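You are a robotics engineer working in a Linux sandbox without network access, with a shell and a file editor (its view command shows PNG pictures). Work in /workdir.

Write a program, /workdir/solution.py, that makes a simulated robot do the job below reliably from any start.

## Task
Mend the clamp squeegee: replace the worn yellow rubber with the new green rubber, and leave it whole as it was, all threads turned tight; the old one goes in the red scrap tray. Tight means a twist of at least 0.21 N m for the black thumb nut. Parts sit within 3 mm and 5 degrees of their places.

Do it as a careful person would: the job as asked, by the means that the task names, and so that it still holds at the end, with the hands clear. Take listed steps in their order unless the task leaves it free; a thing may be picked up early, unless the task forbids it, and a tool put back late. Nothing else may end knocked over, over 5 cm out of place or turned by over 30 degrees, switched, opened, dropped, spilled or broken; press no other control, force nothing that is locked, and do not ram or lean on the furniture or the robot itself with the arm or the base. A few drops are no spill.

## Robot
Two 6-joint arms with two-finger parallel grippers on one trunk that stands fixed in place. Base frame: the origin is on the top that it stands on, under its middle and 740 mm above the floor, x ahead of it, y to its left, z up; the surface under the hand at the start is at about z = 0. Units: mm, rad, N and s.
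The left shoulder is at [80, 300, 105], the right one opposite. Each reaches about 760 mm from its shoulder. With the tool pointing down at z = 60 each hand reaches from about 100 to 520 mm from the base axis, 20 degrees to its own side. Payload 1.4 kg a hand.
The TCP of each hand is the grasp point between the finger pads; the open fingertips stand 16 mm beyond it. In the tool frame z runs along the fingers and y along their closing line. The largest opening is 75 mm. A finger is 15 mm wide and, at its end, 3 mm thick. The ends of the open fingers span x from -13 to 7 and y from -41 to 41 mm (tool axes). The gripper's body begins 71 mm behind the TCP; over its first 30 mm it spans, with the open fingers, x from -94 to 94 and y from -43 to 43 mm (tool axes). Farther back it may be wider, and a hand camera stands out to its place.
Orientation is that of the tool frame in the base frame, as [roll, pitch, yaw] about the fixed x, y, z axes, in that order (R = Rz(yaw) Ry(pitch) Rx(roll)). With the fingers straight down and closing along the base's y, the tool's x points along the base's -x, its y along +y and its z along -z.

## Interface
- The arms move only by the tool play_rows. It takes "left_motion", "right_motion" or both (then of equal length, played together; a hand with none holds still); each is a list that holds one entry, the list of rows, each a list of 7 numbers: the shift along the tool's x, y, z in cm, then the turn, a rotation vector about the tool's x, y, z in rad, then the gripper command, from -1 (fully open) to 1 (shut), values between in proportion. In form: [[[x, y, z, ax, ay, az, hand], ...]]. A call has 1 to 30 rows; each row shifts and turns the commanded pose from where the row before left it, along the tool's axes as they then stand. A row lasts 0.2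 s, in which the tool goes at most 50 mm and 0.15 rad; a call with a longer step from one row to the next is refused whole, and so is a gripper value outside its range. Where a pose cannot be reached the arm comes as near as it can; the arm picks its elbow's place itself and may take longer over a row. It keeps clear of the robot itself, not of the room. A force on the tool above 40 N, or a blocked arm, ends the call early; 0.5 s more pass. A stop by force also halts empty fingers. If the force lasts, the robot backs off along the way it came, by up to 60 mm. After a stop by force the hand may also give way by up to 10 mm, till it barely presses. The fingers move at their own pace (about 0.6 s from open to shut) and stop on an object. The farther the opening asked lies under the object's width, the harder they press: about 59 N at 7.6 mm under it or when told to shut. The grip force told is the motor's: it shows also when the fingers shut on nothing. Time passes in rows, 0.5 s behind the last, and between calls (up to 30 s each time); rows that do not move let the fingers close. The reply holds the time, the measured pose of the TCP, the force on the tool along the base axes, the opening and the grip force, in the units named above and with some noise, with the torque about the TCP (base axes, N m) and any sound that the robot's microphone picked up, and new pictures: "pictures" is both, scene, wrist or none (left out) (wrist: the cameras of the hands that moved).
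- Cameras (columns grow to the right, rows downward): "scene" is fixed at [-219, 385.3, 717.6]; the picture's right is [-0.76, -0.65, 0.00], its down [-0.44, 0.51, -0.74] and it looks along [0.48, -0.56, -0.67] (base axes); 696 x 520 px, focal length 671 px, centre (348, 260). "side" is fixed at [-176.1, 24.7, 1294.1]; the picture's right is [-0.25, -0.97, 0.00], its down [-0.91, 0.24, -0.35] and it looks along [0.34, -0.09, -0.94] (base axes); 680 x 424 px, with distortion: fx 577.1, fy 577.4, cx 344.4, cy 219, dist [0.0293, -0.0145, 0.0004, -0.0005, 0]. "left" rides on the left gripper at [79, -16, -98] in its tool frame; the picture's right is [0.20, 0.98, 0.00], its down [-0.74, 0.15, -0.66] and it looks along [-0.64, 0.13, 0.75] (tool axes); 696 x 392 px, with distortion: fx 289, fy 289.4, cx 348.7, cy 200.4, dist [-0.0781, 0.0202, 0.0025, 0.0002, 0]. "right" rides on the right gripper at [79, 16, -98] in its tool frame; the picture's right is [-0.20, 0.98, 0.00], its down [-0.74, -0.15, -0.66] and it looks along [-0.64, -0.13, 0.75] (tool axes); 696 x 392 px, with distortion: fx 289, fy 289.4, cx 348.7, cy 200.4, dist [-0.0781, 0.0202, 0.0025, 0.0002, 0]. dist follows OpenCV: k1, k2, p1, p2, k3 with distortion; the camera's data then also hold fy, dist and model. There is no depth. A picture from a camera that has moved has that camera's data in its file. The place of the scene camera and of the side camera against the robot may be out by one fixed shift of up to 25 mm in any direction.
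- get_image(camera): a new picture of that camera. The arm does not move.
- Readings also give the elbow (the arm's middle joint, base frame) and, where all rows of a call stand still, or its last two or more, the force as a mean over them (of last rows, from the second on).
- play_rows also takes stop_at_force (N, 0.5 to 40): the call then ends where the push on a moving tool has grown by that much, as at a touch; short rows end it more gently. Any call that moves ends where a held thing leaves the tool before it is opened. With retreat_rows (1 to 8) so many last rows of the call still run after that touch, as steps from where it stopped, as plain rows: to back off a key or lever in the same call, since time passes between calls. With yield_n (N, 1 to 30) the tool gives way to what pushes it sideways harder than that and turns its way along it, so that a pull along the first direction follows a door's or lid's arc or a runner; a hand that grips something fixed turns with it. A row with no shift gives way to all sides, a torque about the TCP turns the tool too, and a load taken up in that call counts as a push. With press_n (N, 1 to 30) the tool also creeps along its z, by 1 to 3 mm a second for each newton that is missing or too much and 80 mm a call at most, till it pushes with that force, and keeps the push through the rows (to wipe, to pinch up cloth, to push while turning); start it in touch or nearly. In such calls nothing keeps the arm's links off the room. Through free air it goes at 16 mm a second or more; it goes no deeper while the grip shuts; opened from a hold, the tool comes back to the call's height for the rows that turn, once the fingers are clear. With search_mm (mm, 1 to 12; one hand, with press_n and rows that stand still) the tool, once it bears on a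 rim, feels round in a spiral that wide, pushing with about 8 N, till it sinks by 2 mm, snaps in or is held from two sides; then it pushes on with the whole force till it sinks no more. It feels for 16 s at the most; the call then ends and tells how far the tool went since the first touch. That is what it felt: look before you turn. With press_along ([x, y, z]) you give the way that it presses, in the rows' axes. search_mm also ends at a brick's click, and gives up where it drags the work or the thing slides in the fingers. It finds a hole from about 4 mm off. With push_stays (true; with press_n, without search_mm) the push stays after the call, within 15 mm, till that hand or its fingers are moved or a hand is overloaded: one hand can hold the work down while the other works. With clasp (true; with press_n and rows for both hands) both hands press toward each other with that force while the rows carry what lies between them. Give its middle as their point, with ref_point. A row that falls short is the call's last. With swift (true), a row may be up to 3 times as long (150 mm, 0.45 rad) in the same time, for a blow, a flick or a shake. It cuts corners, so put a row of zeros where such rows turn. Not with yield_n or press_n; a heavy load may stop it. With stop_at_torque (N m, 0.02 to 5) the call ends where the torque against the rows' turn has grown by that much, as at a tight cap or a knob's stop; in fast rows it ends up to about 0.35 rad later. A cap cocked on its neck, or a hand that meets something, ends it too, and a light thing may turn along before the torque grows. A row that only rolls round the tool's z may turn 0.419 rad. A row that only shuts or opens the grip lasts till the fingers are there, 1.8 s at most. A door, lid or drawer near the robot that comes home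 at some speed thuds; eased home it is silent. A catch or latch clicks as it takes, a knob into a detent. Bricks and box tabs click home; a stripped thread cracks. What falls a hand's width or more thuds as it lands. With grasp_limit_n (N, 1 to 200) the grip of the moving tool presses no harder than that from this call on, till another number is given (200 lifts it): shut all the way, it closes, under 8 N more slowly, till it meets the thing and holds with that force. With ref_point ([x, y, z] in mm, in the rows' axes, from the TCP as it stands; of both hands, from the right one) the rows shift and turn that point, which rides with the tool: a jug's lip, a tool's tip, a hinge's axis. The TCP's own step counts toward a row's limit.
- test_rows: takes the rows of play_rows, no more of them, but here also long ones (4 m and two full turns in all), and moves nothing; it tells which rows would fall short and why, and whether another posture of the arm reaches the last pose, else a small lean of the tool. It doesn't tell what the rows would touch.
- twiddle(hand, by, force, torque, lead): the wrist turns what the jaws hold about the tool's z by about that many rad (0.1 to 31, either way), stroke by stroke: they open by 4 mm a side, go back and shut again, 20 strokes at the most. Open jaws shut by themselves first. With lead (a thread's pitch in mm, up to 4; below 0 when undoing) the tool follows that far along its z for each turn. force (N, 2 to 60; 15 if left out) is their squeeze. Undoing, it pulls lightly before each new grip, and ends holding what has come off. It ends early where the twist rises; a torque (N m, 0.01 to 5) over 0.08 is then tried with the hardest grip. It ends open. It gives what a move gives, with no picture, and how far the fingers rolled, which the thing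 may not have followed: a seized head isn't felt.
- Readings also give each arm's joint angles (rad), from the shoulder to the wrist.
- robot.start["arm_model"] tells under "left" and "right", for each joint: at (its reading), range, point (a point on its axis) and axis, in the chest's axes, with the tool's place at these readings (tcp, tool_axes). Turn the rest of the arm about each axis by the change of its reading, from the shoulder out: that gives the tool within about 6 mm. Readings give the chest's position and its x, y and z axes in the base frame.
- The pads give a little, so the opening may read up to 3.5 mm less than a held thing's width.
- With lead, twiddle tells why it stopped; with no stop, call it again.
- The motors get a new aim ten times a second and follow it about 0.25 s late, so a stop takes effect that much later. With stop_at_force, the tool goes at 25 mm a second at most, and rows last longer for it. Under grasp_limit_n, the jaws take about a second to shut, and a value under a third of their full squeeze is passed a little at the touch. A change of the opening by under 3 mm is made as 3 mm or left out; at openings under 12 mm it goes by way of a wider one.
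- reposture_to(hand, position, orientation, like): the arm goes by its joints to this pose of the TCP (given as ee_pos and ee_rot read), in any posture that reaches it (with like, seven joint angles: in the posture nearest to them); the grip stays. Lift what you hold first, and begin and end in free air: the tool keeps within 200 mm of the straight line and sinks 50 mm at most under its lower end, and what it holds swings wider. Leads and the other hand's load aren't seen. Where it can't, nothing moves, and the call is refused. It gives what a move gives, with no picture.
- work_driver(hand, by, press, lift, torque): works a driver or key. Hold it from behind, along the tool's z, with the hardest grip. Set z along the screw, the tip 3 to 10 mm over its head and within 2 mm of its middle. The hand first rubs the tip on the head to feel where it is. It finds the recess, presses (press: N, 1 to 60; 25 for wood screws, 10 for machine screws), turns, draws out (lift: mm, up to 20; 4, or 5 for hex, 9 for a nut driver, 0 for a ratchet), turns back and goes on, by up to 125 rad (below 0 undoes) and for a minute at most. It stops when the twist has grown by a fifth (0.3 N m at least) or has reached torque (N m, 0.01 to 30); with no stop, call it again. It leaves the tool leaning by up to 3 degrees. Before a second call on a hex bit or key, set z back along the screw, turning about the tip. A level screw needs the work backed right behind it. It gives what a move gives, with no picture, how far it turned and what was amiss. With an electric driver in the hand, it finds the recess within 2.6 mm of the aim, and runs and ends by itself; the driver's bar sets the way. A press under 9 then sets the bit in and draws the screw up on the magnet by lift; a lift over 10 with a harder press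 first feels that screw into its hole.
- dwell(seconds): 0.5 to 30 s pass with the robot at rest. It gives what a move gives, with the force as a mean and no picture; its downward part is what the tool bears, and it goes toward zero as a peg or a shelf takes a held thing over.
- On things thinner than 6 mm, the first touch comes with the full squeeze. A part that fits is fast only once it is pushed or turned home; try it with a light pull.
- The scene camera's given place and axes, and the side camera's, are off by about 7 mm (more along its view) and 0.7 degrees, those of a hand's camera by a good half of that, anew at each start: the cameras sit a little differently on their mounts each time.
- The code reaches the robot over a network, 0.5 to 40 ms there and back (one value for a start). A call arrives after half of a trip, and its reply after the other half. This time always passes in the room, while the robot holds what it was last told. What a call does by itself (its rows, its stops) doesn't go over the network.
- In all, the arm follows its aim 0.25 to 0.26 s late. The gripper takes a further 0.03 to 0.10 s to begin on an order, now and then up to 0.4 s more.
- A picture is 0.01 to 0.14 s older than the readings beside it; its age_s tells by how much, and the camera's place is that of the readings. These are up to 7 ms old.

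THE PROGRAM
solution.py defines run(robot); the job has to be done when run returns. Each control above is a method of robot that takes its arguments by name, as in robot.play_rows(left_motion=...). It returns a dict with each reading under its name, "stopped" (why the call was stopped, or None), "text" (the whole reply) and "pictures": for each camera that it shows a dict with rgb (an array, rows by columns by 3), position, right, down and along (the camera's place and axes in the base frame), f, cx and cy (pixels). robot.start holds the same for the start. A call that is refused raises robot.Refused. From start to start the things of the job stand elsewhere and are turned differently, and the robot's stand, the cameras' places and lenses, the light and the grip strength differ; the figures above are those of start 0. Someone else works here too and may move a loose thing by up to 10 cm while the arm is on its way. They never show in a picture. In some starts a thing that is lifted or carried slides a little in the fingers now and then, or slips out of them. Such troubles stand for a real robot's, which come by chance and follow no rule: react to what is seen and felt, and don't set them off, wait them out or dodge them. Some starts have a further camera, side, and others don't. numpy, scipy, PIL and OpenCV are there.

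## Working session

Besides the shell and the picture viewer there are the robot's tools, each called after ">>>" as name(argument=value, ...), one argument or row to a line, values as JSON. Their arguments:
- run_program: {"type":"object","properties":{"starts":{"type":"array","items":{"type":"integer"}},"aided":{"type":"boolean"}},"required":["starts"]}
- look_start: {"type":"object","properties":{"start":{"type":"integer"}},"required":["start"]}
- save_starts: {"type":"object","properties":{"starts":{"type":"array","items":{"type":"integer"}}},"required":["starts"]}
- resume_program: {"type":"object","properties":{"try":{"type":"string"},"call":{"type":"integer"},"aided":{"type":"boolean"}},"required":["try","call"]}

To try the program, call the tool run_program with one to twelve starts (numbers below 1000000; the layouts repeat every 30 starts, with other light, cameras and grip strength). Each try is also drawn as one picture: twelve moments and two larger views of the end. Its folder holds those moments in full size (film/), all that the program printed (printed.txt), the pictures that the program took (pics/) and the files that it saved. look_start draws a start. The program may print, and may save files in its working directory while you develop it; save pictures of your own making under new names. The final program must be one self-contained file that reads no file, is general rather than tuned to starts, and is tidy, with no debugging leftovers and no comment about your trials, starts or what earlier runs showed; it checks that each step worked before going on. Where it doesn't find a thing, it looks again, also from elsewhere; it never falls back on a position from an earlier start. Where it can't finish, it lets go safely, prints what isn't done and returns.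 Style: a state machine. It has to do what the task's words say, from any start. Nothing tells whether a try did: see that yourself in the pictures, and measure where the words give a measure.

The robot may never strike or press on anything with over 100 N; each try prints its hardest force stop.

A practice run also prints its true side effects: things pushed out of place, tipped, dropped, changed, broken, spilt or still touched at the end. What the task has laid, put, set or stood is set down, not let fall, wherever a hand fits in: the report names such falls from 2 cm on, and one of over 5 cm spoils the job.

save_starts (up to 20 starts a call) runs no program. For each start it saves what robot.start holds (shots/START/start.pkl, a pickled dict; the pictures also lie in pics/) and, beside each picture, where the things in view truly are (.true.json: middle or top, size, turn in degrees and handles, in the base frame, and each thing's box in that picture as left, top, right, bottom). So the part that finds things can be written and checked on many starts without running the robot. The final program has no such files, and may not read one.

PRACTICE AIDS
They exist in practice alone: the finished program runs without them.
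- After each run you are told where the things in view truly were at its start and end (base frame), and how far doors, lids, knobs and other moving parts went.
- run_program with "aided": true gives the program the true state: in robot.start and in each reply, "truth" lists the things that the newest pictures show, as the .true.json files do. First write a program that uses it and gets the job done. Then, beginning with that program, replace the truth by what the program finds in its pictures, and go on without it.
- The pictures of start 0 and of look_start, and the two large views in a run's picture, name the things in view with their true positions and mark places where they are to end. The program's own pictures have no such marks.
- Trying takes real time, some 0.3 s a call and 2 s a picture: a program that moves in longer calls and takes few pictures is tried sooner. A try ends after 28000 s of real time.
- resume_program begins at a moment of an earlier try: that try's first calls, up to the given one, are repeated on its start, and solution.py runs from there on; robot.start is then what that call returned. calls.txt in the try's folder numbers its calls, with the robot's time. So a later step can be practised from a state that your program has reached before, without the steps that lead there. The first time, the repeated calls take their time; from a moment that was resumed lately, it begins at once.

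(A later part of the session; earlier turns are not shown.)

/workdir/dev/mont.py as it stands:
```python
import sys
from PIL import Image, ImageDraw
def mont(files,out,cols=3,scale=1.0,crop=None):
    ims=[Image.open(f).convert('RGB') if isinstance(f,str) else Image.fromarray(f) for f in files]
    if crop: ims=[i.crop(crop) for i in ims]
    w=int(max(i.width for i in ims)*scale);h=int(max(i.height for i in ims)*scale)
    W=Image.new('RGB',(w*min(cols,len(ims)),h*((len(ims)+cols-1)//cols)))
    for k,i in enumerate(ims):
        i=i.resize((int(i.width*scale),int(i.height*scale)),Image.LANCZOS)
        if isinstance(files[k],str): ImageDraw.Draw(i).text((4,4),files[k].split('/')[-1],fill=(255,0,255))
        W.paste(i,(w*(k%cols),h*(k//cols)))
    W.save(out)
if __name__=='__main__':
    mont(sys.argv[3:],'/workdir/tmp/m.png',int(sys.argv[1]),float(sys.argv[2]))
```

View /workdir/runs/015_start4/film.png

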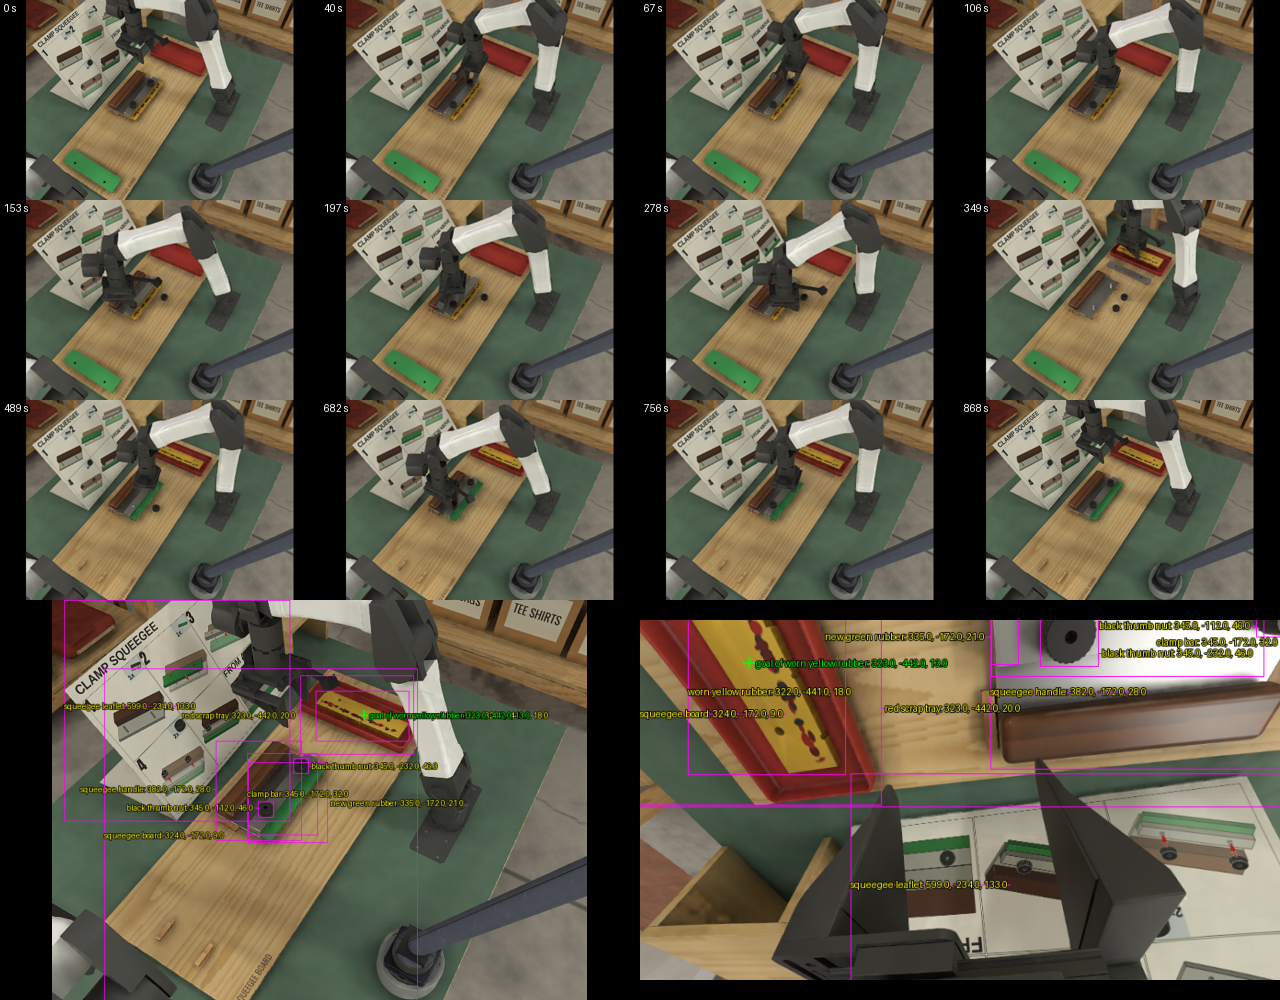

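```bash
cd /workdir/runs && awk '/START_RIGHT_NUT call/,/TIGHTEN_LEFT_NUT call/' 015_start4/log.txt | sed 's/ T .*\(blac([^)]*) blac([^)]*)\).*/ T \1/' | cut -c1-230
```

```text
===== START_RIGHT_NUT call 190
459 c191 r pick/travel (-72.7 -46.9 80.5 | -0.1 -0.3 20.6) d (1.2 0.3 0.5 | -0.1 -0.3 -0.1) F [0.2 1.5 0.2] Mz 0.0 w 43.6 0.0  
  #78 (-73.1 -46.4 80.4 | -0.0 -0.4 20.7) B:0.95 H:1.00 T:0.82 old:0.96 new:1.00 bar:1.00 n0:1.00 n1:1.00 s4 
     T blac(-71 15 17 y13 t0) blac(-71 -45 17 y25 t0)
463 c192 r pick/align (-72.5 -48.2 50.5 | -0.3 -0.1 20.7) d (0.5 -0.9 1.0 | -0.3 -0.1 -0.0) F [-0.4 -0.4 -0.3] Mz 0.0 w 43.6 0.0  
  #79 (-72.1 -48.6 50.2 | -0.3 -0.1 20.5) B:1.00 T:0.42 old:0.97 new:0.98 bar:0.70 n0:1.00 n1:1.00 s3 
     T blac(-71 15 17 y13 t0) blac(-71 -45 17 y25 t0)
467 c193 r pick/align (-73.5 -47.2 27.1 | -0.1 0.1 20.8) d (-0.1 0.5 -0.4 | -0.1 0.1 0.0) F [-0.2 -0.4 -0.3] Mz -0.02 w 43.6 0.2  
  #80 (-73.2 -47.4 27.0 | -0.2 0.1 20.7) B:0.97 T:0.76 new:1.00 bar:0.70 n0:1.00 n1:1.00 s1 
     T blac(-71 15 17 y13 t0) blac(-71 -45 17 y25 t0)
468 c194 r pick_to_fit/pick (-73.3 -47.5 27.1 | -0.2 0.1 20.7) d (-0.2 0.2 -0.2 | -0.1 0.1 0.0) F [-0.5 -0.4 -0.1] Mz 0.01 w 26.7 51.6  
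  #81 (-73.3 -47.4 27.0 | -0.2 0.1 20.7) B:1.00 T:0.79 new:1.00 bar:0.70 n0:1.00 n1:1.00 s0 load(-70.1 -46.3 8.9 | -0.2 -0.0 -87.3) in(-0.1 -0.1 0.4 | -0.2 0.2 -108.0) H(0.0 -0.3 0.0 | -0.0 -0.0 -0.1)
     T blac(-71 15 17 y13 t0) blac(-71 -45 17 y26 t0)
470 c195 r carry/lift (-73.0 -47.6 35.1 | -0.1 0.0 20.6) d (0.0 -0.1 -0.3 | -0.0 -0.0 -0.1) F [-0.1 -0.4 -1.2] Mz -0.02 w 26.7 50.7  
  #82 (-73.2 -47.4 34.9 | -0.2 0.1 20.7) B:1.00 T:0.77 new:1.00 bar:0.94 n0:1.00 n1:1.00 s1 load(-70.0 -46.3 16.7 | -0.4 -0.1 -87.2) in(-0.1 -0.0 0.3 | -0.4 0.1 -108.0) H(0.0 -0.2 0.0 | 0.0 -0.0 -0.1)
     T blac(-71 15 17 y13 t0) blac(-71 -45 25 y26 t0)
473 c196 r start_nut/carry (-4.7 -61.5 72.9 | -0.4 -0.1 12.5) d (-1.3 -0.3 -0.2 | -0.3 0.2 -0.0) F [-0.8  0.2  0.1] Mz -0.01 w 26.7 50.7  
  #83 (-4.7 -60.3 73.5 | -0.2 -0.2 12.6) B:0.91 H:0.92 T:0.81 old:0.95 new:0.86 bar:0.90 n0:1.00 n1:1.00 s5 load(-1.4 -59.7 55.3 | -0.1 -0.1 -95.3) in(-0.2 -0.1 0.4 | -0.4 -0.1 -107.9) H(0.0 -0.3 -0.0 | -0.0 -0.0 -0.2)
     T blac(-71 15 17 y13 t0) blac(-3 -59 64 y17 t0)
477 c197 r start_nut (1.2 -62.0 70.4 | -0.3 -0.7 107.3) d (1.4 -0.9 0.3 | -0.3 -0.3 0.1) F [ 0.8  0.6 -0.8] Mz -0.02 w 26.7 51.2  
480 c198 r start_nut/align (0.7 -63.7 67.7 | 0.0 -0.5 107.2) d (-0.0 0.0 -0.4 | 0.1 -0.1 -0.0) F [0.7 0.3 0.5] Mz 0.0 w 26.7 50.7  
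  #84 (0.8 -64.7 67.8 | 0.1 -0.3 107.2) B:0.99 H:0.92 new:0.24 bar:0.86 n0:1.00 s3 load(-0.1 -61.5 49.8 | -0.3 0.2 -0.7) in(-0.3 -0.0 0.4 | -0.5 0.0 -107.8) H(-0.1 -0.3 -0.0 | -0.0 -0.0 -0.2)
     T blac(-71 15 17 y13 t0) blac(-1 -61 58 y112 t0)
484 c199 r start_nut/align (1.3 -64.0 68.1 | -0.3 -0.5 107.2) d (-0.7 -0.6 0.1 | -0.1 -0.0 -0.1) F [-0.2 -0.3 -0.8] Mz 0.01 w 26.7 51.3  
  #85 (1.4 -64.3 68.1 | -0.3 -0.5 107.1) B:1.00 H:0.94 new:0.19 bar:0.82 n0:1.00 s0 load(0.5 -61.2 50.2 | -0.0 0.1 -0.6) in(-0.4 -0.0 0.5 | -0.6 0.2 -107.8) H(-0.1 -0.3 -0.0 | -0.0 -0.0 -0.2)
     T blac(-71 15 17 y13 t0) blac(-1 -61 58 y112 t1)
487 c200 r start_nut/align (1.0 -63.0 68.2 | -0.2 -0.5 107.4) d (0.2 -0.5 0.3 | 0.1 0.0 0.1) F [1.  0.1 0.1] Mz 0.02 w 26.7 51.2  
  #86 (1.0 -63.2 67.9 | -0.2 -0.5 107.3) B:1.00 H:0.89 new:0.20 bar:0.95 n0:1.00 s1 load(0.0 -60.2 50.1 | -0.1 0.2 -0.4) in(-0.5 0.0 0.7 | -0.6 0.2 -107.7) H(-0.1 -0.2 -0.0 | -0.0 0.0 -0.2)
     T blac(-71 15 17 y13 t0) blac(-1 -59 58 y112 t1)
489 c201 r start_nut (0.2 -62.7 61.3 | -0.3 -0.4 107.5) d (0.6 0.2 3.5 | 0.1 0.1 0.3) F [0.9 0.  3. ] Mz -0.03 w 26.7 51.1  
494 c202 r start_nut/turn_nut (-0.9 -59.3 60.6 | -0.4 -1.2 -81.8) d (2.2 -0.6 3.3 | 0.0 -0.7 0.0) F [ 0.9 -0.9  2.5] Mz 0.0 w 26.7 50.9  
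  #87 (-0.7 -57.3 61.5 | -0.3 -0.8 -81.6) B:1.00 H:0.74 T:0.37 old:0.00 new:0.70 bar:0.98 n0:1.00 n1:0.92 s5 load(-0.4 -60.6 43.7 | -0.1 0.0 170.7) in(-0.5 -0.0 0.6 | -0.9 0.1 -107.6) H(-0.2 -0.3 -0.0 | -0.0 0.0 -0.1)
     T blac(-71 15 17 y13 t0) blac(-2 -60 51 y-76 t0)
495 c203 r start_nut/comes_off (-1.7 -57.5 63.1 | -0.7 -0.9 -81.9) d (2.2 -1.5 -6.4 | -0.4 -0.7 -0.2) F [-0.2  1.2 -7.8] Mz 0.0 w 26.7 51.6  
496 c204 r start_nut/comes_off (-1.0 -57.7 61.4 | -0.5 -0.9 -82.0) d (2.5 -0.9 -0.1 | -0.1 -0.8 -0.4) F [-1.6 -1.9  1.6] Mz -0.04 w 26.7 51.2  
497 c205 r start_nut/release (-1.1 -56.9 61.4 | -0.6 -0.5 -82.0) d (1.7 -0.8 -0.1 | -0.2 -0.3 -0.3) F [-0.8 -0.6  0.4] Mz 0.02 w 42.6 0.1  
499 c206 r release/travel (0.6 -55.1 80.8 | 0.1 0.1 -81.9) d (0.1 1.1 0.8 | 0.1 0.1 -0.2) F [ 0.7 -0.4 -0.1] Mz 0.0 w 42.6 0.1  
  #88 (0.8 -55.4 80.5 | 0.1 0.1 -82.0) B:0.99 H:0.94 T:0.70 old:0.96 new:0.70 bar:0.99 n0:1.00 n1:1.00 s3 
     T blac(-71 15 17 y13 t0) blac(-2 -61 51 y-76 t0)
===== START_LEFT_NUT call 206
504 c207 r pick/travel (-74.2 12.5 79.2 | 0.2 -0.2 32.7) d (-0.6 0.9 -0.8 | 0.2 -0.2 0.5) F [1.2 0.5 0.6] Mz -0.02 w 42.6 0.2  
  #89 (-74.2 10.3 78.7 | -0.4 0.0 32.5) B:0.99 H:0.93 T:0.20 new:0.97 bar:0.97 n0:0.81 n1:1.00 s10 
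     T blac(-71 15 17 y13 t0) blac(-2 -61 51 y-76 t0)
508 c208 r pick/align (-73.3 12.1 48.9 | -0.1 -0.0 32.4) d (-0.4 0.1 -0.6 | -0.1 -0.0 0.1) F [ 0.4 -0.4  0.3] Mz -0.04 w 42.6 0.1  
  #90 (-73.2 12.6 48.9 | -0.1 -0.1 32.5) B:0.94 H:0.44 new:1.00 bar:0.90 n0:0.82 n1:1.00 s1 
     T blac(-71 15 17 y13 t0) blac(-2 -61 51 y-76 t0)
512 c209 r pick/align (-73.3 10.8 26.6 | -0.2 0.4 32.4) d (-1.1 -1.0 -0.9 | -0.2 0.4 0.1) F [-0.2 -0.7 -0.5] Mz 0.0 w 42.6 0.0  
  #91 (-73.3 10.9 26.5 | -0.2 0.4 32.4) B:1.00 H:0.89 new:0.98 bar:0.85 n0:0.85 n1:1.00 s1 
     T blac(-71 15 17 y13 t0) blac(-2 -61 51 y-76 t0)
515 c210 r pick/align (-73.0 12.8 27.8 | -0.1 -0.0 32.2) d (0.1 0.4 0.3 | -0.1 -0.0 -0.1) F [0.6 0.4 0.6] Mz 0.0 w 42.6 0.1  
  #92 (-72.7 12.4 27.6 | -0.1 0.0 32.1) B:1.00 H:0.93 new:0.98 bar:0.80 n0:0.87 n1:1.00 s1 
     T blac(-71 15 17 y13 t0) blac(-2 -61 51 y-76 t0)
517 c211 r pick_to_fit/pick (-72.7 12.1 27.7 | -0.0 0.1 32.1) d (-0.1 -0.0 0.2 | 0.0 0.1 -0.1) F [ 0.3 -0.2 -0. ] Mz -0.02 w 26.4 50.8  
  #93 (-72.8 12.2 27.8 | -0.1 0.1 32.2) B:1.00 H:0.94 new:0.98 bar:0.94 n0:0.87 n1:1.00 s0 load(-69.7 14.0 9.0 | -0.2 -0.1 -95.0) in(0.1 -0.0 -0.2 | -0.2 0.0 -127.1) H(0.1 -1.2 -0.0 | -0.0 -0.0 -0.1)
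     T blac(-71 15 17 y13 t0) blac(-2 -61 51 y-76 t0)
518 c212 r carry/lift (-72.6 12.2 36.0 | -0.0 -0.1 32.2) d (0.0 -0.1 0.2 | 0.1 -0.1 -0.1) F [-0.4 -0.2 -0.7] Mz -0.04 w 26.4 51.0  
  #94 (-72.4 12.2 35.8 | -0.1 -0.1 32.2) B:1.00 H:0.95 new:0.98 bar:0.90 n0:0.85 n1:1.00 s1 load(-69.3 14.1 17.1 | -0.2 -0.0 -94.9) in(0.1 -0.0 -0.3 | -0.3 -0.1 -127.1) H(0.1 -1.4 0.0 | -0.0 -0.0 -0.1)
     T blac(-70 15 25 y13 t0) blac(-2 -61 51 y-76 t0)
522 c213 r start_nut/carry (-3.2 56.8 73.6 | -0.4 -0.5 32.8) d (-0.2 0.1 -0.1 | -0.3 -0.2 0.2) F [-0.7 -0.6  0.4] Mz 0.05 w 26.4 51.1  
  #95 (-2.9 56.6 73.9 | -0.3 -0.6 32.8) B:1.00 H:0.96 new:1.00 bar:0.94 n0:0.92 n1:1.00 s1 load(0.3 58.4 55.4 | 0.4 -0.1 -94.3) in(-0.0 -0.1 -0.1 | -0.3 -0.2 -127.1) H(0.0 -1.2 -0.0 | -0.0 -0.0 -0.1)
     T blac(-1 59 63 y14 t1) blac(-2 -61 51 y-76 t0)
526 c214 r start_nut (1.6 58.1 70.0 | 0.3 -0.8 127.1) d (2.2 -0.9 -0.6 | 0.3 -0.4 -0.1) F [ 1.1 -0.1 -0.5] Mz -0.02 w 26.3 50.8  
529 c215 r start_nut/align (1.3 54.3 68.8 | 0.2 -0.5 127.1) d (-0.7 1.7 0.2 | 0.2 -0.1 -0.1) F [-0.6  0.5 -0.1] Mz 0.0 w 26.3 50.9  
  #96 (1.2 54.4 68.4 | 0.4 -0.4 127.2) B:0.97 H:0.79 new:0.70 bar:0.70 n1:1.00 s3 load(-0.9 56.7 49.4 | -0.3 0.1 0.2) in(-0.5 0.1 -0.5 | -0.4 -0.4 -127.1) H(-0.2 -1.2 -0.0 | -0.0 -0.0 -0.1)
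     T blac(-2 58 56 y111 t0) blac(-2 -61 51 y-76 t0)
532 c216 r start_nut/align (2.0 56.5 69.0 | -0.1 -0.5 127.3) d (0.1 -0.2 0.0 | -0.2 0.1 0.1) F [ 0.3 -0.3 -0.7] Mz -0.02 w 26.3 51.3  
  #97 (2.2 56.2 69.1 | -0.1 -0.5 127.2) B:0.98 H:0.79 new:0.70 bar:0.70 n1:1.00 s1 load(0.2 58.7 50.0 | -0.2 -0.4 0.2) in(-0.5 0.1 -0.7 | -0.6 -0.7 -127.0) H(-0.3 -1.2 -0.0 | -0.0 -0.0 -0.1)
     T blac(-1 60 57 y111 t1) blac(-2 -61 51 y-76 t0)
534 c217 r start_nut (2.9 55.5 65.2 | -0.2 -0.7 127.0) d (-1.1 -0.3 6.1 | -0.4 0.2 -0.2) F [-1.  -0.2  6.9] Mz -0.03 w 26.3 51.0  
539 c218 r start_nut/turn_nut (-1.3 61.5 64.7 | 1.0 -0.9 -61.9) d (0.5 0.5 6.1 | 0.8 -0.0 -0.0) F [-0.7 -0.2  3. ] Mz 0.03 w 26.3 50.9  
  #98 (-2.3 63.0 66.1 | 1.1 -0.6 -61.7) B:0.98 H:0.77 new:0.87 bar:0.90 n1:0.72 s9 load(0.0 59.6 47.1 | -1.3 0.1 171.3) in(0.4 0.1 -0.5 | -1.1 -1.1 -127.0) H(-0.4 -1.1 -0.0 | -0.0 -0.0 0.4)
     T blac(0 59 53 y-75 t7) blac(-1 -60 51 y-76 t0)
540 c219 r start_nut/comes_off (-2.9 61.7 74.8 | 0.3 -0.7 -62.2) d (1.4 -0.7 0.7 | -0.0 -0.1 -0.5) F [-0.2  0.1 -0.7] Mz 0.02 w 26.3 50.9  
541 c220 r start_nut/comes_off (-2.9 61.8 78.2 | 0.3 -0.7 -62.2) d (1.3 -0.6 0.1 | -0.0 -0.1 -0.5) F [-0.4 -0.6 -0.1] Mz 0.04 w 26.3 51.6  
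  #99 RISES [0.63 1.17] B:0.98 H:0.90 T:0.65 new:1.00 bar:0.93 n1:0.69
549 c222 r start_nut (1.7 55.5 70.4 | 0.3 -1.8 126.7) d (1.9 -1.0 -0.6 | 0.1 -0.2 -0.3) F [ 0.4  0.7 -0. ] Mz -0.02 w 26.3 51.2  
552 c223 r start_nut/align (2.8 53.5 68.9 | 0.1 -1.5 126.9) d (-0.4 -0.6 -0.1 | -0.2 0.1 -0.0) F [-0.6  0.2 -0.3] Mz -0.01 w 26.3 51.0  
  #100 (3.6 52.7 68.0 | 0.1 -1.2 126.9) B:0.97 H:0.67 new:0.70 bar:0.70 n1:0.59 s5 load(0.9 56.1 48.9 | -0.5 -0.6 -0.1) in(0.4 0.1 -0.7 | -1.4 -1.4 -127.0) H(-0.2 -1.0 -0.0 | -0.0 -0.0 0.2)
     T blac(0 57 55 y114 t6) blac(-1 -60 51 y-76 t0)
  #101 try n1:1.00 (1.2 56.0 47.7 | -4.4 -3.4 -0.2)
556 c224 r start_nut/align (2.1 51.6 69.7 | 0.3 -6.7 127.1) d (0.2 1.2 -0.0 | 0.2 0.1 0.1) F [-0.3  0.4  0.2] Mz 0.0 w 26.3 51.1  
  #102 (1.7 51.6 69.8 | 0.3 -6.7 127.1) B:0.99 H:0.67 new:0.70 bar:0.78 n1:1.00 s2 load(-1.9 56.2 50.1 | -0.6 -0.2 0.1) in(-0.0 -0.0 -1.8 | -5.7 -4.5 -127.0) H(-0.3 -1.2 -0.0 | -0.0 -0.0 0.1)
     T blac(-3 57 58 y114 t1) blac(-1 -60 51 y-76 t0)
559 c225 r start_nut/align (3.0 52.1 70.1 | 0.2 -7.2 127.1) d (0.3 0.1 0.4 | 0.0 0.1 0.1) F [-0.2 -0.4 -0.5] Mz 0.0 w 26.3 50.7  
  #103 (3.5 51.9 70.1 | 0.2 -7.2 127.0) B:1.00 H:0.65 new:0.70 bar:0.89 n1:1.00 s1 load(-0.0 56.6 50.5 | -0.2 -0.3 0.0) in(-0.2 -0.0 -1.6 | -5.8 -4.7 -127.0) H(-0.3 -1.2 -0.0 | -0.0 -0.0 0.1)
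     T blac(-1 57 58 y114 t0) blac(-1 -60 51 y-76 t0)
562 c226 r start_nut (4.1 51.7 65.7 | -0.0 -7.2 126.8) d (-0.1 -0.5 6.2 | -0.3 0.3 -0.2) F [0.1 0.8 7.5] Mz -0.01 w 26.3 50.8  
566 c227 r start_nut/turn_nut (-1.5 63.6 62.6 | 1.0 -7.6 -61.9) d (-0.1 2.3 3.7 | 0.8 -0.2 0.2) F [1.8 2.  2.8] Mz 0.01 w 26.3 50.9  
  #104 (-2.7 65.3 63.4 | 1.1 -7.3 -61.7) B:0.98 H:0.88 T:0.70 new:0.87 bar:0.95 n1:1.00 s5 load(0.8 59.6 44.2 | -0.7 0.2 171.4) in(0.7 -0.1 -1.4 | -5.9 -5.0 -127.0) H(0.2 -1.1 -0.0 | -0.0 -0.0 0.0)
     T blac(0 60 52 y-77 t0) blac(-1 -60 51 y-76 t0)
567 c228 r start_nut/comes_off (-4.4 63.8 66.8 | 0.4 -7.2 -62.1) d (-0.6 -0.0 -4.6 | 0.1 -0.0 -0.2) F [-0.6  0.2 -6.6] Mz 0.02 w 26.3 50.6  
568 c229 r start_nut/comes_off (-3.8 64.8 63.4 | 0.5 -7.1 -62.0) d (-0.6 1.0 0.1 | 0.1 0.0 -0.1) F [-0.6  0.8  1.8] Mz -0.05 w 26.3 51.0  
569 c230 r start_nut/release (-3.3 64.1 63.3 | 0.4 -7.3 -62.1) d (0.2 1.1 -0.1 | 0.1 -0.1 -0.2) F [0.3 0.3 0.2] Mz -0.01 w 43.2 0.2  
571 c231 r release/travel (-4.9 63.3 80.9 | 0.2 0.1 -62.3) d (0.2 -0.7 0.9 | 0.2 0.1 -0.4) F [-0.8  0.3  1.1] Mz 0.03 w 43.2 0.1  
  #105 (-4.8 63.0 81.2 | 0.2 -0.1 -62.3) B:0.97 H:0.90 T:0.61 new:0.92 bar:0.92 n1:1.00 s4 
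     T blac(-1 59 52 y-77 t0) blac(-2 -61 51 y-76 t0)
===== TIGHTEN_LEFT_NUT call 231
```

```bash
cd /workdir/runs && python3 ../dev/mont.py 2 1 015_start2/fit/004.jpg 015_start2/fit/103.jpg 015_start4/fit/038.jpg 015_start4/fit/035.jpg
```

```text
(no output)
```

View /workdir/tmp/m.png

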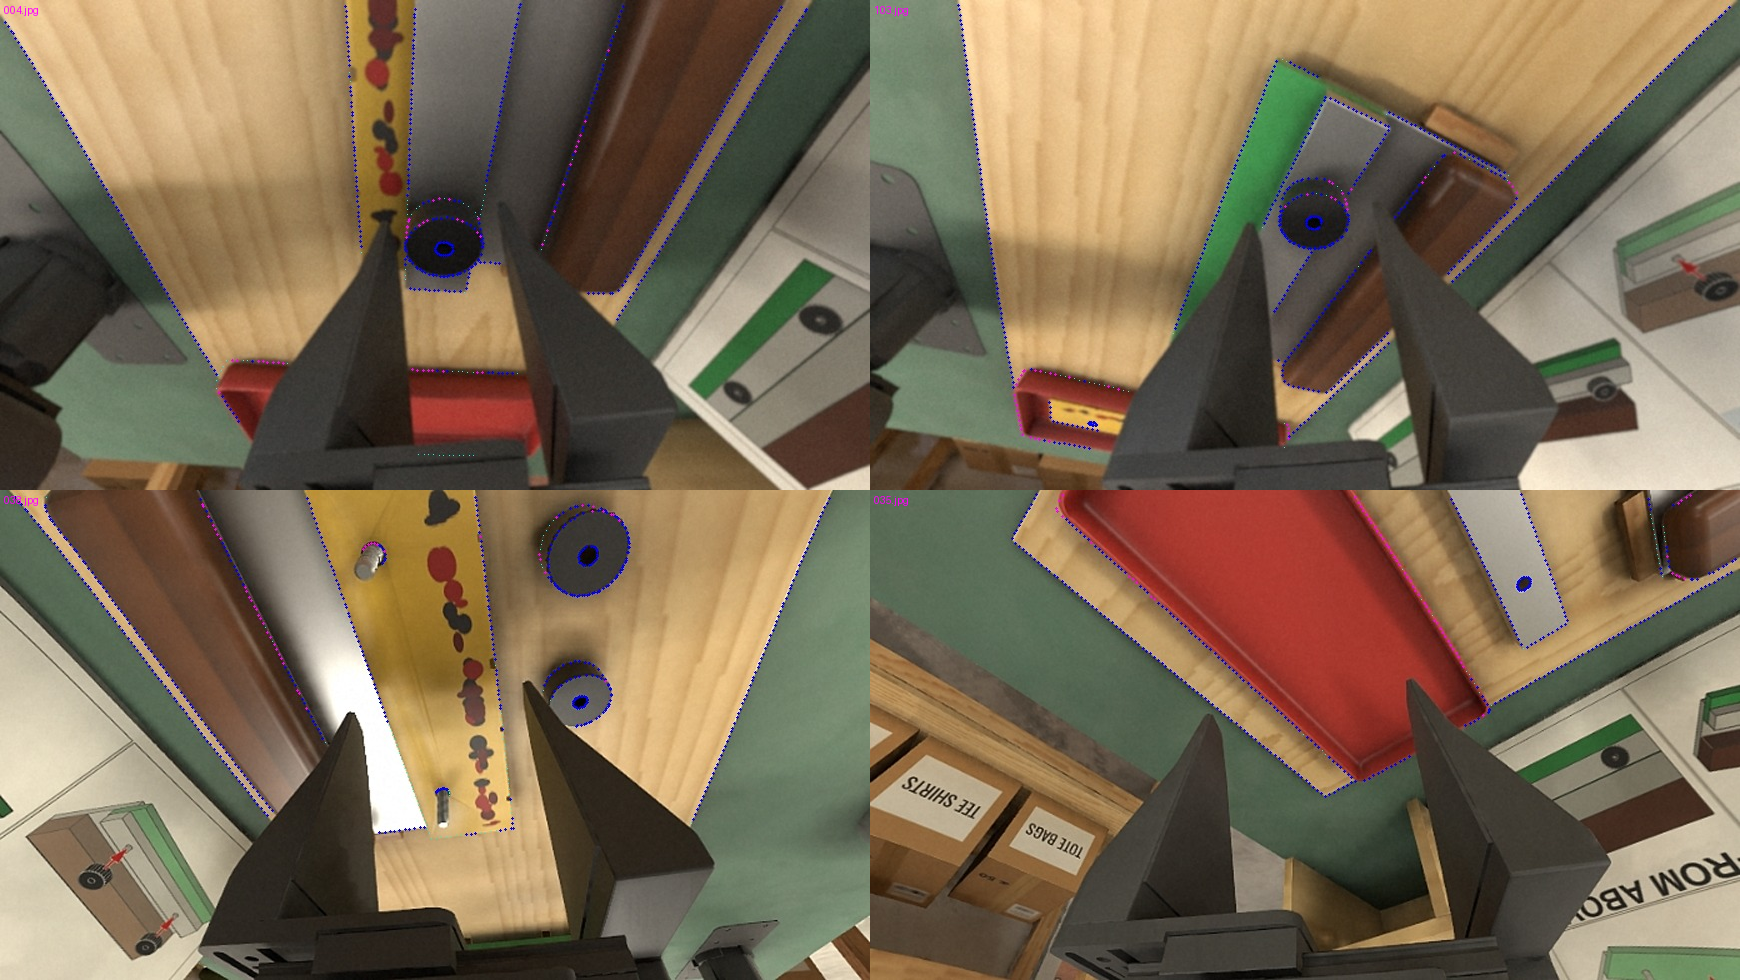

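```bash
cd /workdir/runs && python3 ../dev/mont.py 2 1 015_start4/fit/084.jpg 015_start4/fit/087.jpg 015_start4/fit/097.jpg 015_start4/fit/090.jpg
```

```text
(no output)
```

View /workdir/tmp/m.png

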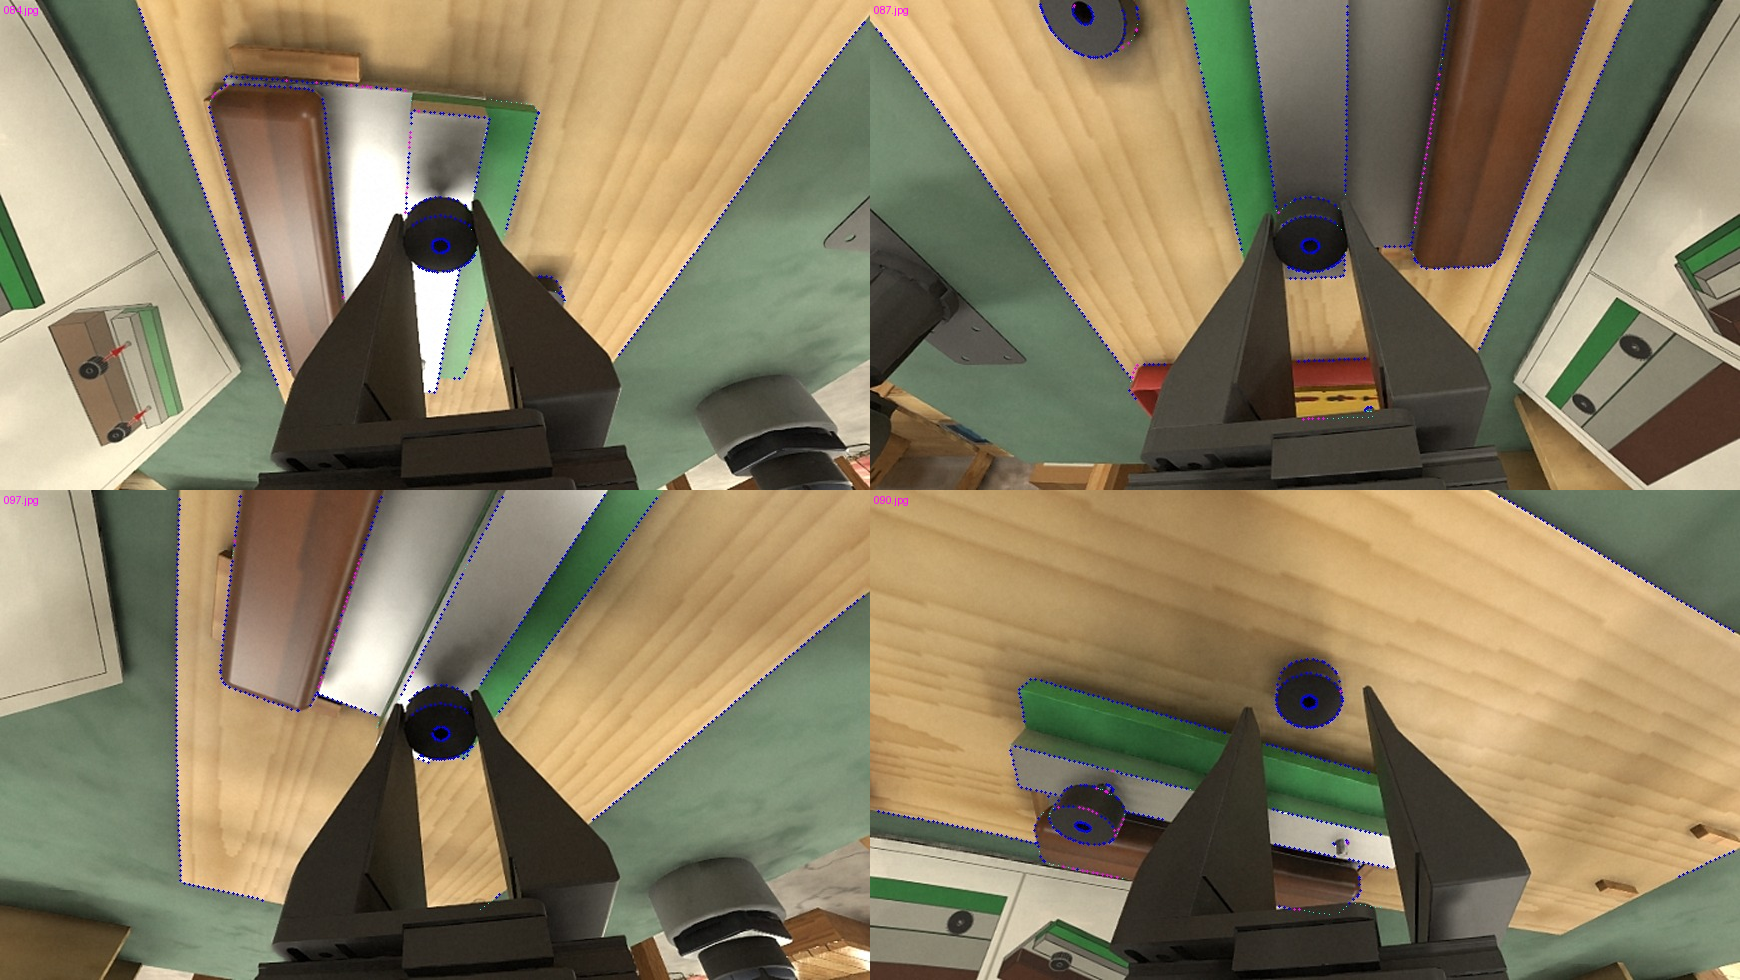

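```bash
cd /workdir/runs && awk '/ c146 /,/ c162 /' 013_start4/log.txt | cut -c1-250; ls 013_start4/cp_*; grep -n "=====" 013_start4/log.txt | head -30
```

```text
299 c146 r release/travel (-73.2 7.5 79.8 | 0.1 0.1 31.2) d (-0.2 1.2 -0.2 | 0.3 0.0 -0.1) F [ 0.2 -0.3 -0.6] Mz 0.0 w 43.2 0.1  
  #34 (-73.5 8.0 79.7 | 0.2 0.1 31.2) B:1.00 H:0.92 T:0.42 old:0.95 new:0.97 bar:0.79 n0:1.00 n1:1.00 
     T new (-19 325 22 y90 t0) clam(-1 0 32 y0 t0) blac(-70 10 17 y14 t0) blac(-71 -46 17 y22 t0) worn(-11 0 22 y0 t0) sque(36 -1 28 y0 t0) red (-21 -270 20 y90 t0)
===== REMOVE_BAR call 146
302 c147 r pick/travel (0.4 -7.6 80.4 | -0.3 0.2 90.3) d (-1.9 -0.5 0.4 | 0.2 0.3 0.1) F [-0.7 -0.7 -0.1] Mz -0.01 w 43.2 0.0  
  #35 (0.1 -6.4 80.9 | -0.3 0.3 90.5) B:0.99 H:1.00 old:0.88 bar:0.82 n0:0.96 n1:0.61 
     T new (-19 325 22 y90 t0) clam(-1 0 32 y0 t0) blac(-70 10 17 y14 t0) blac(-71 -46 17 y22 t0) worn(-11 0 22 y0 t0) sque(36 -1 28 y0 t0) red (-21 -270 20 y90 t0)
306 c148 r pick/align (-0.5 -6.0 62.0 | -0.2 0.1 89.9) d (-0.0 0.3 -1.5 | 0.1 0.2 -0.2) F [-0.8  0.1  0.9] Mz 0.01 w 43.2 0.0  
  #36 (-0.3 -6.8 61.9 | -0.3 0.2 89.9) B:0.99 H:0.91 old:0.87 bar:0.87 n0:0.98 n1:0.62 
     T new (-19 325 22 y90 t0) clam(-1 0 32 y0 t0) blac(-70 10 17 y14 t0) blac(-71 -46 17 y22 t0) worn(-11 0 22 y0 t0) sque(36 -1 28 y0 t0) red (-21 -270 20 y90 t0)
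309 c149 r pick/align (0.5 -6.4 44.2 | 0.2 -0.2 90.0) d (-0.5 -0.8 0.7 | -0.2 -0.2 0.0) F [-0.3 -0.8 -0.1] Mz 0.01 w 43.2 0.0  
  #37 (0.8 -6.4 44.1 | 0.2 -0.3 90.0) B:1.00 H:0.80 old:0.81 bar:0.93 n0:1.00 n1:0.88 
     T new (-19 325 22 y90 t0) clam(-1 0 32 y0 t0) blac(-70 10 17 y14 t0) blac(-71 -46 17 y22 t0) worn(-11 0 22 y0 t0) sque(36 -1 28 y0 t0) red (-21 -270 20 y90 t0)
311 c150 r fetch/pick (-0.1 -6.2 44.3 | 0.2 -0.2 90.1) d (-0.2 0.5 0.5 | -0.0 -0.1 0.1) F [-0.5 -0.2 -0. ] Mz 0.0 w 27.6 51.3  
  #38 (-0.1 -6.6 44.1 | 0.2 -0.2 90.1) B:1.00 H:0.95 old:0.69 bar:0.79 n0:1.00 n1:0.00 load(-0.1 -1.3 26.7 | 0.0 -0.1 0.1) in(-0.1 0.2 0.0 | -0.2 0.1 0.0) H(-0.0 -0.5 0.0 | -0.0 -0.0 0.1)
     T new (-19 325 22 y90 t0) clam(-1 -1 32 y0 t0) blac(-70 10 17 y14 t0) blac(-71 -46 17 y22 t0) worn(-11 -1 22 y0 t0) sque(36 -1 28 y0 t0) red (-21 -270 20 y90 t0)
314 c151 r carry/lift (-0.3 -6.6 68.9 | 0.1 0.3 90.1) d (-0.2 0.7 -2.1 | 0.4 0.0 0.1) F [ 0.3 -0.5 -3. ] Mz 0.04 w 27.6 51.0  
  #39 (-0.3 -6.6 68.8 | 0.1 0.3 90.0) B:0.99 H:0.78 old:0.73 bar:0.80 n0:1.00 n1:0.08 load(-0.6 -1.3 51.6 | -0.2 0.6 0.0) in(-0.1 0.2 0.2 | -0.3 0.4 0.0) H(-0.1 -0.6 0.0 | -0.0 -0.0 0.1)
     T new (-19 325 22 y90 t0) clam(-1 -1 57 y0 t1) blac(-70 10 17 y14 t0) blac(-71 -46 17 y22 t0) worn(-11 -1 22 y0 t0) sque(36 -1 28 y0 t0) red (-21 -270 20 y90 t0)
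319 c152 r put/carry (-25.5 -165.8 43.8 | -0.3 -0.2 0.2) d (-0.3 -0.7 -0.9 | 0.0 0.0 0.2) F [-0.1  0.6 -1.9] Mz 0.04 w 27.6 51.2  
  #40 (-24.6 -162.7 43.6 | 0.3 -0.5 0.4) B:0.98 H:0.26 T:0.70 old:0.27 bar:0.85 n0:0.00 load(-19.4 -162.4 26.6 | 0.6 -0.1 -89.6) in(-0.2 0.1 0.4 | -0.4 0.3 0.0) H(-0.1 -0.6 0.0 | -0.0 -0.0 0.1)
     T new (-19 325 22 y90 t0) clam(-20 -162 32 y-90 t1) blac(-70 10 17 y14 t0) blac(-71 -46 17 y22 t0) worn(-11 -1 22 y0 t0) red (-21 -270 20 y90 t0) sque(36 -1 28 y0 t0)
320 c153 r put/set_down (-25.7 -164.2 33.4 | 0.1 -0.5 -0.5) d (-0.5 0.9 0.3 | 0.3 -0.1 -0.4) F [ 0.1  0.2 -1.2] Mz 0.02 w 27.6 51.1  
322 c154 r put/set_down (-24.9 -164.7 26.8 | -0.4 -0.8 -0.3) d (0.3 0.4 3.8 | -0.1 -0.4 -0.3) F [-0.1 -0.8  0.5] Mz -0.02 w 27.6 50.8  
  #41 (-25.2 -165.8 27.2 | -0.2 -0.9 -0.5) B:0.52 H:0.38 T:0.85 old:0.73 bar:0.94 n0:0.00 load(-19.9 -165.7 10.3 | -0.0 -0.1 -90.5) in(-0.2 0.1 0.5 | -0.8 0.2 -0.0) H(-0.1 -0.6 0.0 | -0.0 -0.0 0.1)
     T new (-19 325 22 y90 t0) clam(-21 -165 16 y269 t0) blac(-70 10 17 y14 t0) blac(-71 -46 17 y22 t0) worn(-11 -1 22 y0 t0) red (-21 -270 20 y90 t0) sque(36 -1 28 y0 t0)
323 c155 r set_down/release (-25.5 -166.0 25.3 | -0.2 -0.8 -0.6) d (-0.1 0.2 1.9 | -0.1 -0.4 -0.4) F [0.3 0.2 0.5] Mz 0.04 w 43.6 0.1  
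325 c156 r release/travel (-25.9 -166.2 81.7 | -0.2 -0.9 -0.5) d (-0.5 0.0 1.7 | -0.1 -0.4 -0.3) F [-0.2  0.1 -0.5] Mz 0.01 w 43.6 0.1  
  #42 (-26.0 -166.0 81.7 | -0.2 -0.9 -0.4) B:0.98 H:0.31 T:0.98 old:0.80 bar:1.00 n0:0.00 
     T new (-19 325 22 y90 t0) clam(-21 -165 15 y269 t0) blac(-70 10 17 y14 t0) blac(-71 -46 17 y22 t0) worn(-11 -1 22 y0 t0) red (-21 -270 20 y90 t0) sque(36 -1 28 y0 t0)
===== SCRAP_OLD call 156
327 c157 r find/travel (-71.5 -190.3 132.1 | -0.2 0.0 0.3) d (-1.5 -0.3 2.1 | -0.2 0.0 0.3) F [ 0.9  0.4 -0.8] Mz 0.0 w 74.5 0.2  
  #43 (-71.5 -190.2 131.8 | -0.1 0.0 0.4) B:0.99 H:0.78 T:0.90 old:0.71 bar:0.95 n0:0.00 n1:0.00 
     T new (-19 325 22 y90 t0) clam(-21 -165 15 y269 t0) blac(-70 10 17 y14 t0) blac(-71 -46 17 y22 t0) worn(-11 -1 22 y0 t0) red (-21 -270 20 y90 t0) sque(36 -1 28 y0 t0)
330 c158 r pick/travel (-6.2 -3.7 79.6 | 0.2 -0.6 90.3) d (2.0 -3.7 -0.4 | -0.6 -0.2 0.2) F [ 1.4  0.8 -0.5] Mz -0.02 w 64.5 0.1  
  #44 (-5.4 -6.8 80.3 | -0.4 -0.7 90.0) B:0.99 H:0.91 old:0.56 n0:0.94 n1:0.09 
     T new (-19 325 22 y90 t0) clam(-21 -165 15 y269 t0) blac(-70 10 17 y14 t0) blac(-71 -46 17 y22 t0) worn(-11 -1 22 y0 t0) sque(36 -1 28 y0 t0) red (-21 -270 20 y90 t0)
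334 c159 r pick/align (-11.8 -6.3 53.1 | -0.0 0.4 90.1) d (-0.9 2.1 -0.4 | 0.4 0.0 0.0) F [-0.4 -0.6  0.2] Mz 0.04 w 64.5 0.2  
  #45 (-11.6 -5.7 53.1 | -0.2 0.3 90.3) B:1.00 H:0.71 old:0.47 n0:0.90 n1:0.00 
     T new (-19 325 22 y90 t0) clam(-21 -165 15 y269 t0) blac(-85 106 17 y181 t180) blac(-71 -46 17 y22 t0) worn(-11 -1 22 y0 t0) sque(36 -1 28 y0 t0) red (-21 -270 20 y90 t0)
338 c160 r pick/align (-9.6 -5.2 33.3 | 0.1 -0.2 90.3) d (0.2 -0.3 -0.2 | -0.2 -0.1 0.2) F [-1.2  0.3 -0.8] Mz 0.03 w 64.5 0.1  
  #46 (-9.8 -4.6 32.9 | 0.1 -0.1 90.4) B:1.00 H:0.90 old:0.30 n0:0.95 n1:0.00 
     T new (-19 325 22 y90 t0) clam(-21 -165 15 y269 t0) blac(-85 106 17 y181 t180) blac(-71 -46 17 y22 t0) worn(-11 -1 22 y0 t0) sque(36 -1 28 y0 t0) red (-21 -270 20 y90 t0)
      try old (0.1 -0.4 17.0 | 0.0 0.0 0.1) 0.30
Setback (lay the worn rubber in the scrap tray): the worn rubber is not where it was
===== RECOVER call 160
342 c161 r recover/open_and_rise (-9.3 -4.8 79.8 | -0.0 -0.1 90.2) d (-0.1 -0.5 -0.2 | 0.0 0.1 -0.1) F [0.6 0.5 0.2] Mz -0.06 w 64.5 0.0  
344 c162 r find/travel (-45.7 0.9 126.1 | 0.3 -0.3 28.4) d (-0.1 1.1 1.1 | 0.2 -0.4 -0.2) F [ 0.2  0.8 -1.2] Mz 0.01 w 74.5 0.0  
013_start4/cp_000_SURVEY.pkl
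013_start4/cp_004_UNDO_RIGHT_NUT.pkl
013_start4/cp_077_UNDO_LEFT_NUT.pkl
013_start4/cp_146_REMOVE_BAR.pkl
013_start4/cp_156_SCRAP_OLD.pkl
013_start4/cp_160_RECOVER.pkl
013_start4/cp_162_SCRAP_OLD.pkl
013_start4/cp_166_RECOVER.pkl
013_start4/cp_168_SCRAP_OLD.pkl
013_start4/cp_172_RECOVER.pkl
013_start4/cp_174_SCRAP_OLD.pkl
013_start4/cp_178_RECOVER.pkl
013_start4/cp_180_SCRAP_OLD.pkl
013_start4/cp_184_RECOVER.pkl
013_start4/cp_186_SCRAP_OLD.pkl
013_start4/cp_190_RECOVER.pkl
013_start4/cp_192_SCRAP_OLD.pkl
013_start4/cp_196_GIVE_UP.pkl
1:===== SURVEY call 0
12:===== UNDO_RIGHT_NUT call 4
122:===== UNDO_LEFT_NUT call 77
220:===== REMOVE_BAR call 146
247:===== SCRAP_OLD call 156
262:===== RECOVER call 160
267:===== SCRAP_OLD call 162
282:===== RECOVER call 166
287:===== SCRAP_OLD call 168
302:===== RECOVER call 172
307:===== SCRAP_OLD call 174
322:===== RECOVER call 178
327:===== SCRAP_OLD call 180
342:===== RECOVER call 184
347:===== SCRAP_OLD call 186
362:===== RECOVER call 190
367:===== SCRAP_OLD call 192
382:===== GIVE_UP call 196
```

```bash
cd /workdir/runs && awk '/#33 /,/#40 /' 013_start2/log.txt | cut -c1-250
```

```text
  #33 (-70.8 -190.2 130.6 | 0.3 0.1 0.3) B:0.99 H:0.92 T:0.92 old:0.56 bar:0.99 n0:1.00 n1:0.74 
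     T new (-19 325 22 y90 t0) clam(-22 -165 15 y269 t0) blac(-72 8 17 y22 t0) blac(-71 -46 17 y27 t0) worn(-11 -1 22 y0 t0) red (-22 -270 20 y90 t0) sque(36 -1 28 y0 t0)
295 c142 r pick/travel (-7.7 -2.6 78.9 | 0.3 -0.0 90.2) d (2.6 -2.4 -1.1 | -0.0 -0.3 0.2) F [-1.2 -0.9 -0.1] Mz 0.01 w 65.1 0.1  
  #34 (-6.2 -5.4 78.9 | -0.4 -0.2 90.0) B:0.95 H:0.85 old:0.65 new:0.87 n0:0.82 n1:1.00 
     T new (-19 325 22 y90 t0) clam(-22 -165 15 y269 t0) blac(-72 8 17 y22 t0) blac(-71 -46 17 y27 t0) worn(-11 -1 22 y0 t0) sque(36 -1 28 y0 t0) red (-22 -270 20 y90 t0)
299 c143 r pick/align (-11.4 -7.5 53.1 | -0.1 0.2 89.9) d (-2.2 1.5 -0.4 | 0.2 0.1 -0.2) F [0.5 0.4 0.1] Mz 0.01 w 65.1 0.1  
  #35 (-11.7 -7.2 53.1 | -0.2 0.1 90.1) B:1.00 H:0.71 old:0.53 n0:0.76 n1:0.00 
     T new (-19 325 22 y90 t0) clam(-22 -165 15 y269 t0) blac(-100 52 17 y26 t0) blac(-71 -46 17 y27 t0) worn(-11 -1 22 y0 t0) sque(36 -1 28 y0 t0) red (-22 -270 20 y90 t0)
302 c144 r pick/align (-9.4 -5.8 53.7 | -0.2 -0.1 90.1) d (-0.5 -0.4 0.2 | -0.1 0.2 -0.0) F [ 0.1 -1.1 -0.1] Mz -0.01 w 65.1 0.2  
  #36 (-9.4 -5.6 53.8 | -0.2 -0.1 90.1) B:1.00 H:0.70 old:0.55 n0:0.73 n1:0.00 
     T new (-19 325 22 y90 t0) clam(-22 -165 15 y269 t0) blac(-100 52 17 y26 t0) blac(-71 -46 17 y27 t0) worn(-11 -1 22 y0 t0) sque(36 -1 28 y0 t0) red (-22 -270 20 y90 t0)
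305 c145 r pick/align (-10.0 -5.2 33.8 | -0.0 -0.1 90.1) d (0.4 0.1 0.3 | -0.1 0.0 0.0) F [-0.3  0.2 -0.7] Mz 0.03 w 65.1 0.0  
  #37 (-10.0 -5.1 33.5 | -0.0 -0.1 90.0) B:1.00 H:0.82 old:0.53 n0:0.79 n1:0.00 
     T new (-19 325 22 y90 t0) clam(-22 -165 15 y269 t0) blac(-100 52 17 y26 t0) blac(-71 -46 17 y27 t0) worn(-11 -1 22 y0 t0) sque(36 -1 28 y0 t0) red (-22 -270 20 y90 t0)
308 c146 r fetch/pick (-10.0 -5.2 33.6 | -0.0 -0.1 90.0) d (0.1 0.1 0.3 | -0.1 0.0 0.0) F [-0.3 -0.2 -0.1] Mz 0.03 w 48.3 15.9  
  #38 (-9.8 -5.1 33.6 | -0.0 -0.1 90.1) B:0.98 H:0.91 old:0.67 n0:0.88 n1:0.00 load(0.1 -0.8 17.6 | -0.2 0.2 0.1) in(-0.1 -0.7 0.4 | -0.1 0.3 0.1) H(0.0 -0.4 -0.0 | 0.0 0.0 -0.0)
     T new (-19 325 22 y90 t0) clam(-22 -165 15 y269 t0) blac(-100 52 17 y26 t0) blac(-71 -46 17 y27 t0) worn(-11 -1 22 y0 t0) sque(36 -1 28 y0 t0) red (-22 -270 20 y90 t0)
311 c147 r carry/lift (-10.2 -5.6 69.4 | -0.0 0.0 90.1) d (-0.4 0.4 -0.7 | 0.1 0.0 0.1) F [-0.6 -0.7 -1.8] Mz -0.01 w 48.3 15.6  
  #39 (-10.1 -5.7 69.2 | -0.1 0.0 90.1) B:1.00 H:0.81 old:0.50 new:0.35 n0:0.78 n1:0.00 load(-0.1 -1.2 52.9 | -0.1 0.1 0.2) in(0.0 -0.5 0.2 | 0.0 0.1 0.1) H(-0.0 -0.5 -0.0 | 0.0 0.0 0.0)
     T new (-19 325 22 y90 t0) clam(-22 -165 15 y269 t0) blac(-100 52 17 y26 t0) blac(-71 -46 17 y27 t0) worn(-12 -1 57 y0 t0) sque(36 -1 28 y0 t0) red (-22 -270 20 y90 t0)
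318 c149 r scrap_old/carry (-24.9 -271.6 45.0 | -0.1 0.1 -0.5) d (-1.0 -0.4 -0.8 | 0.0 0.1 -0.4) F [-0.   0.5 -0.7] Mz 0.01 w 48.3 15.7  
  #40 (-21.8 -269.2 45.0 | 0.6 -0.4 -0.5) B:1.00 H:0.63 T:0.46 old:0.93 bar:1.00 load(-17.5 -279.0 29.2 | 0.8 -0.3 -90.4) in(-0.0 -0.8 0.8 | -0.1 0.2 0.1) H(-0.0 -0.4 -0.0 | 0.0 0.0 0.0)
```

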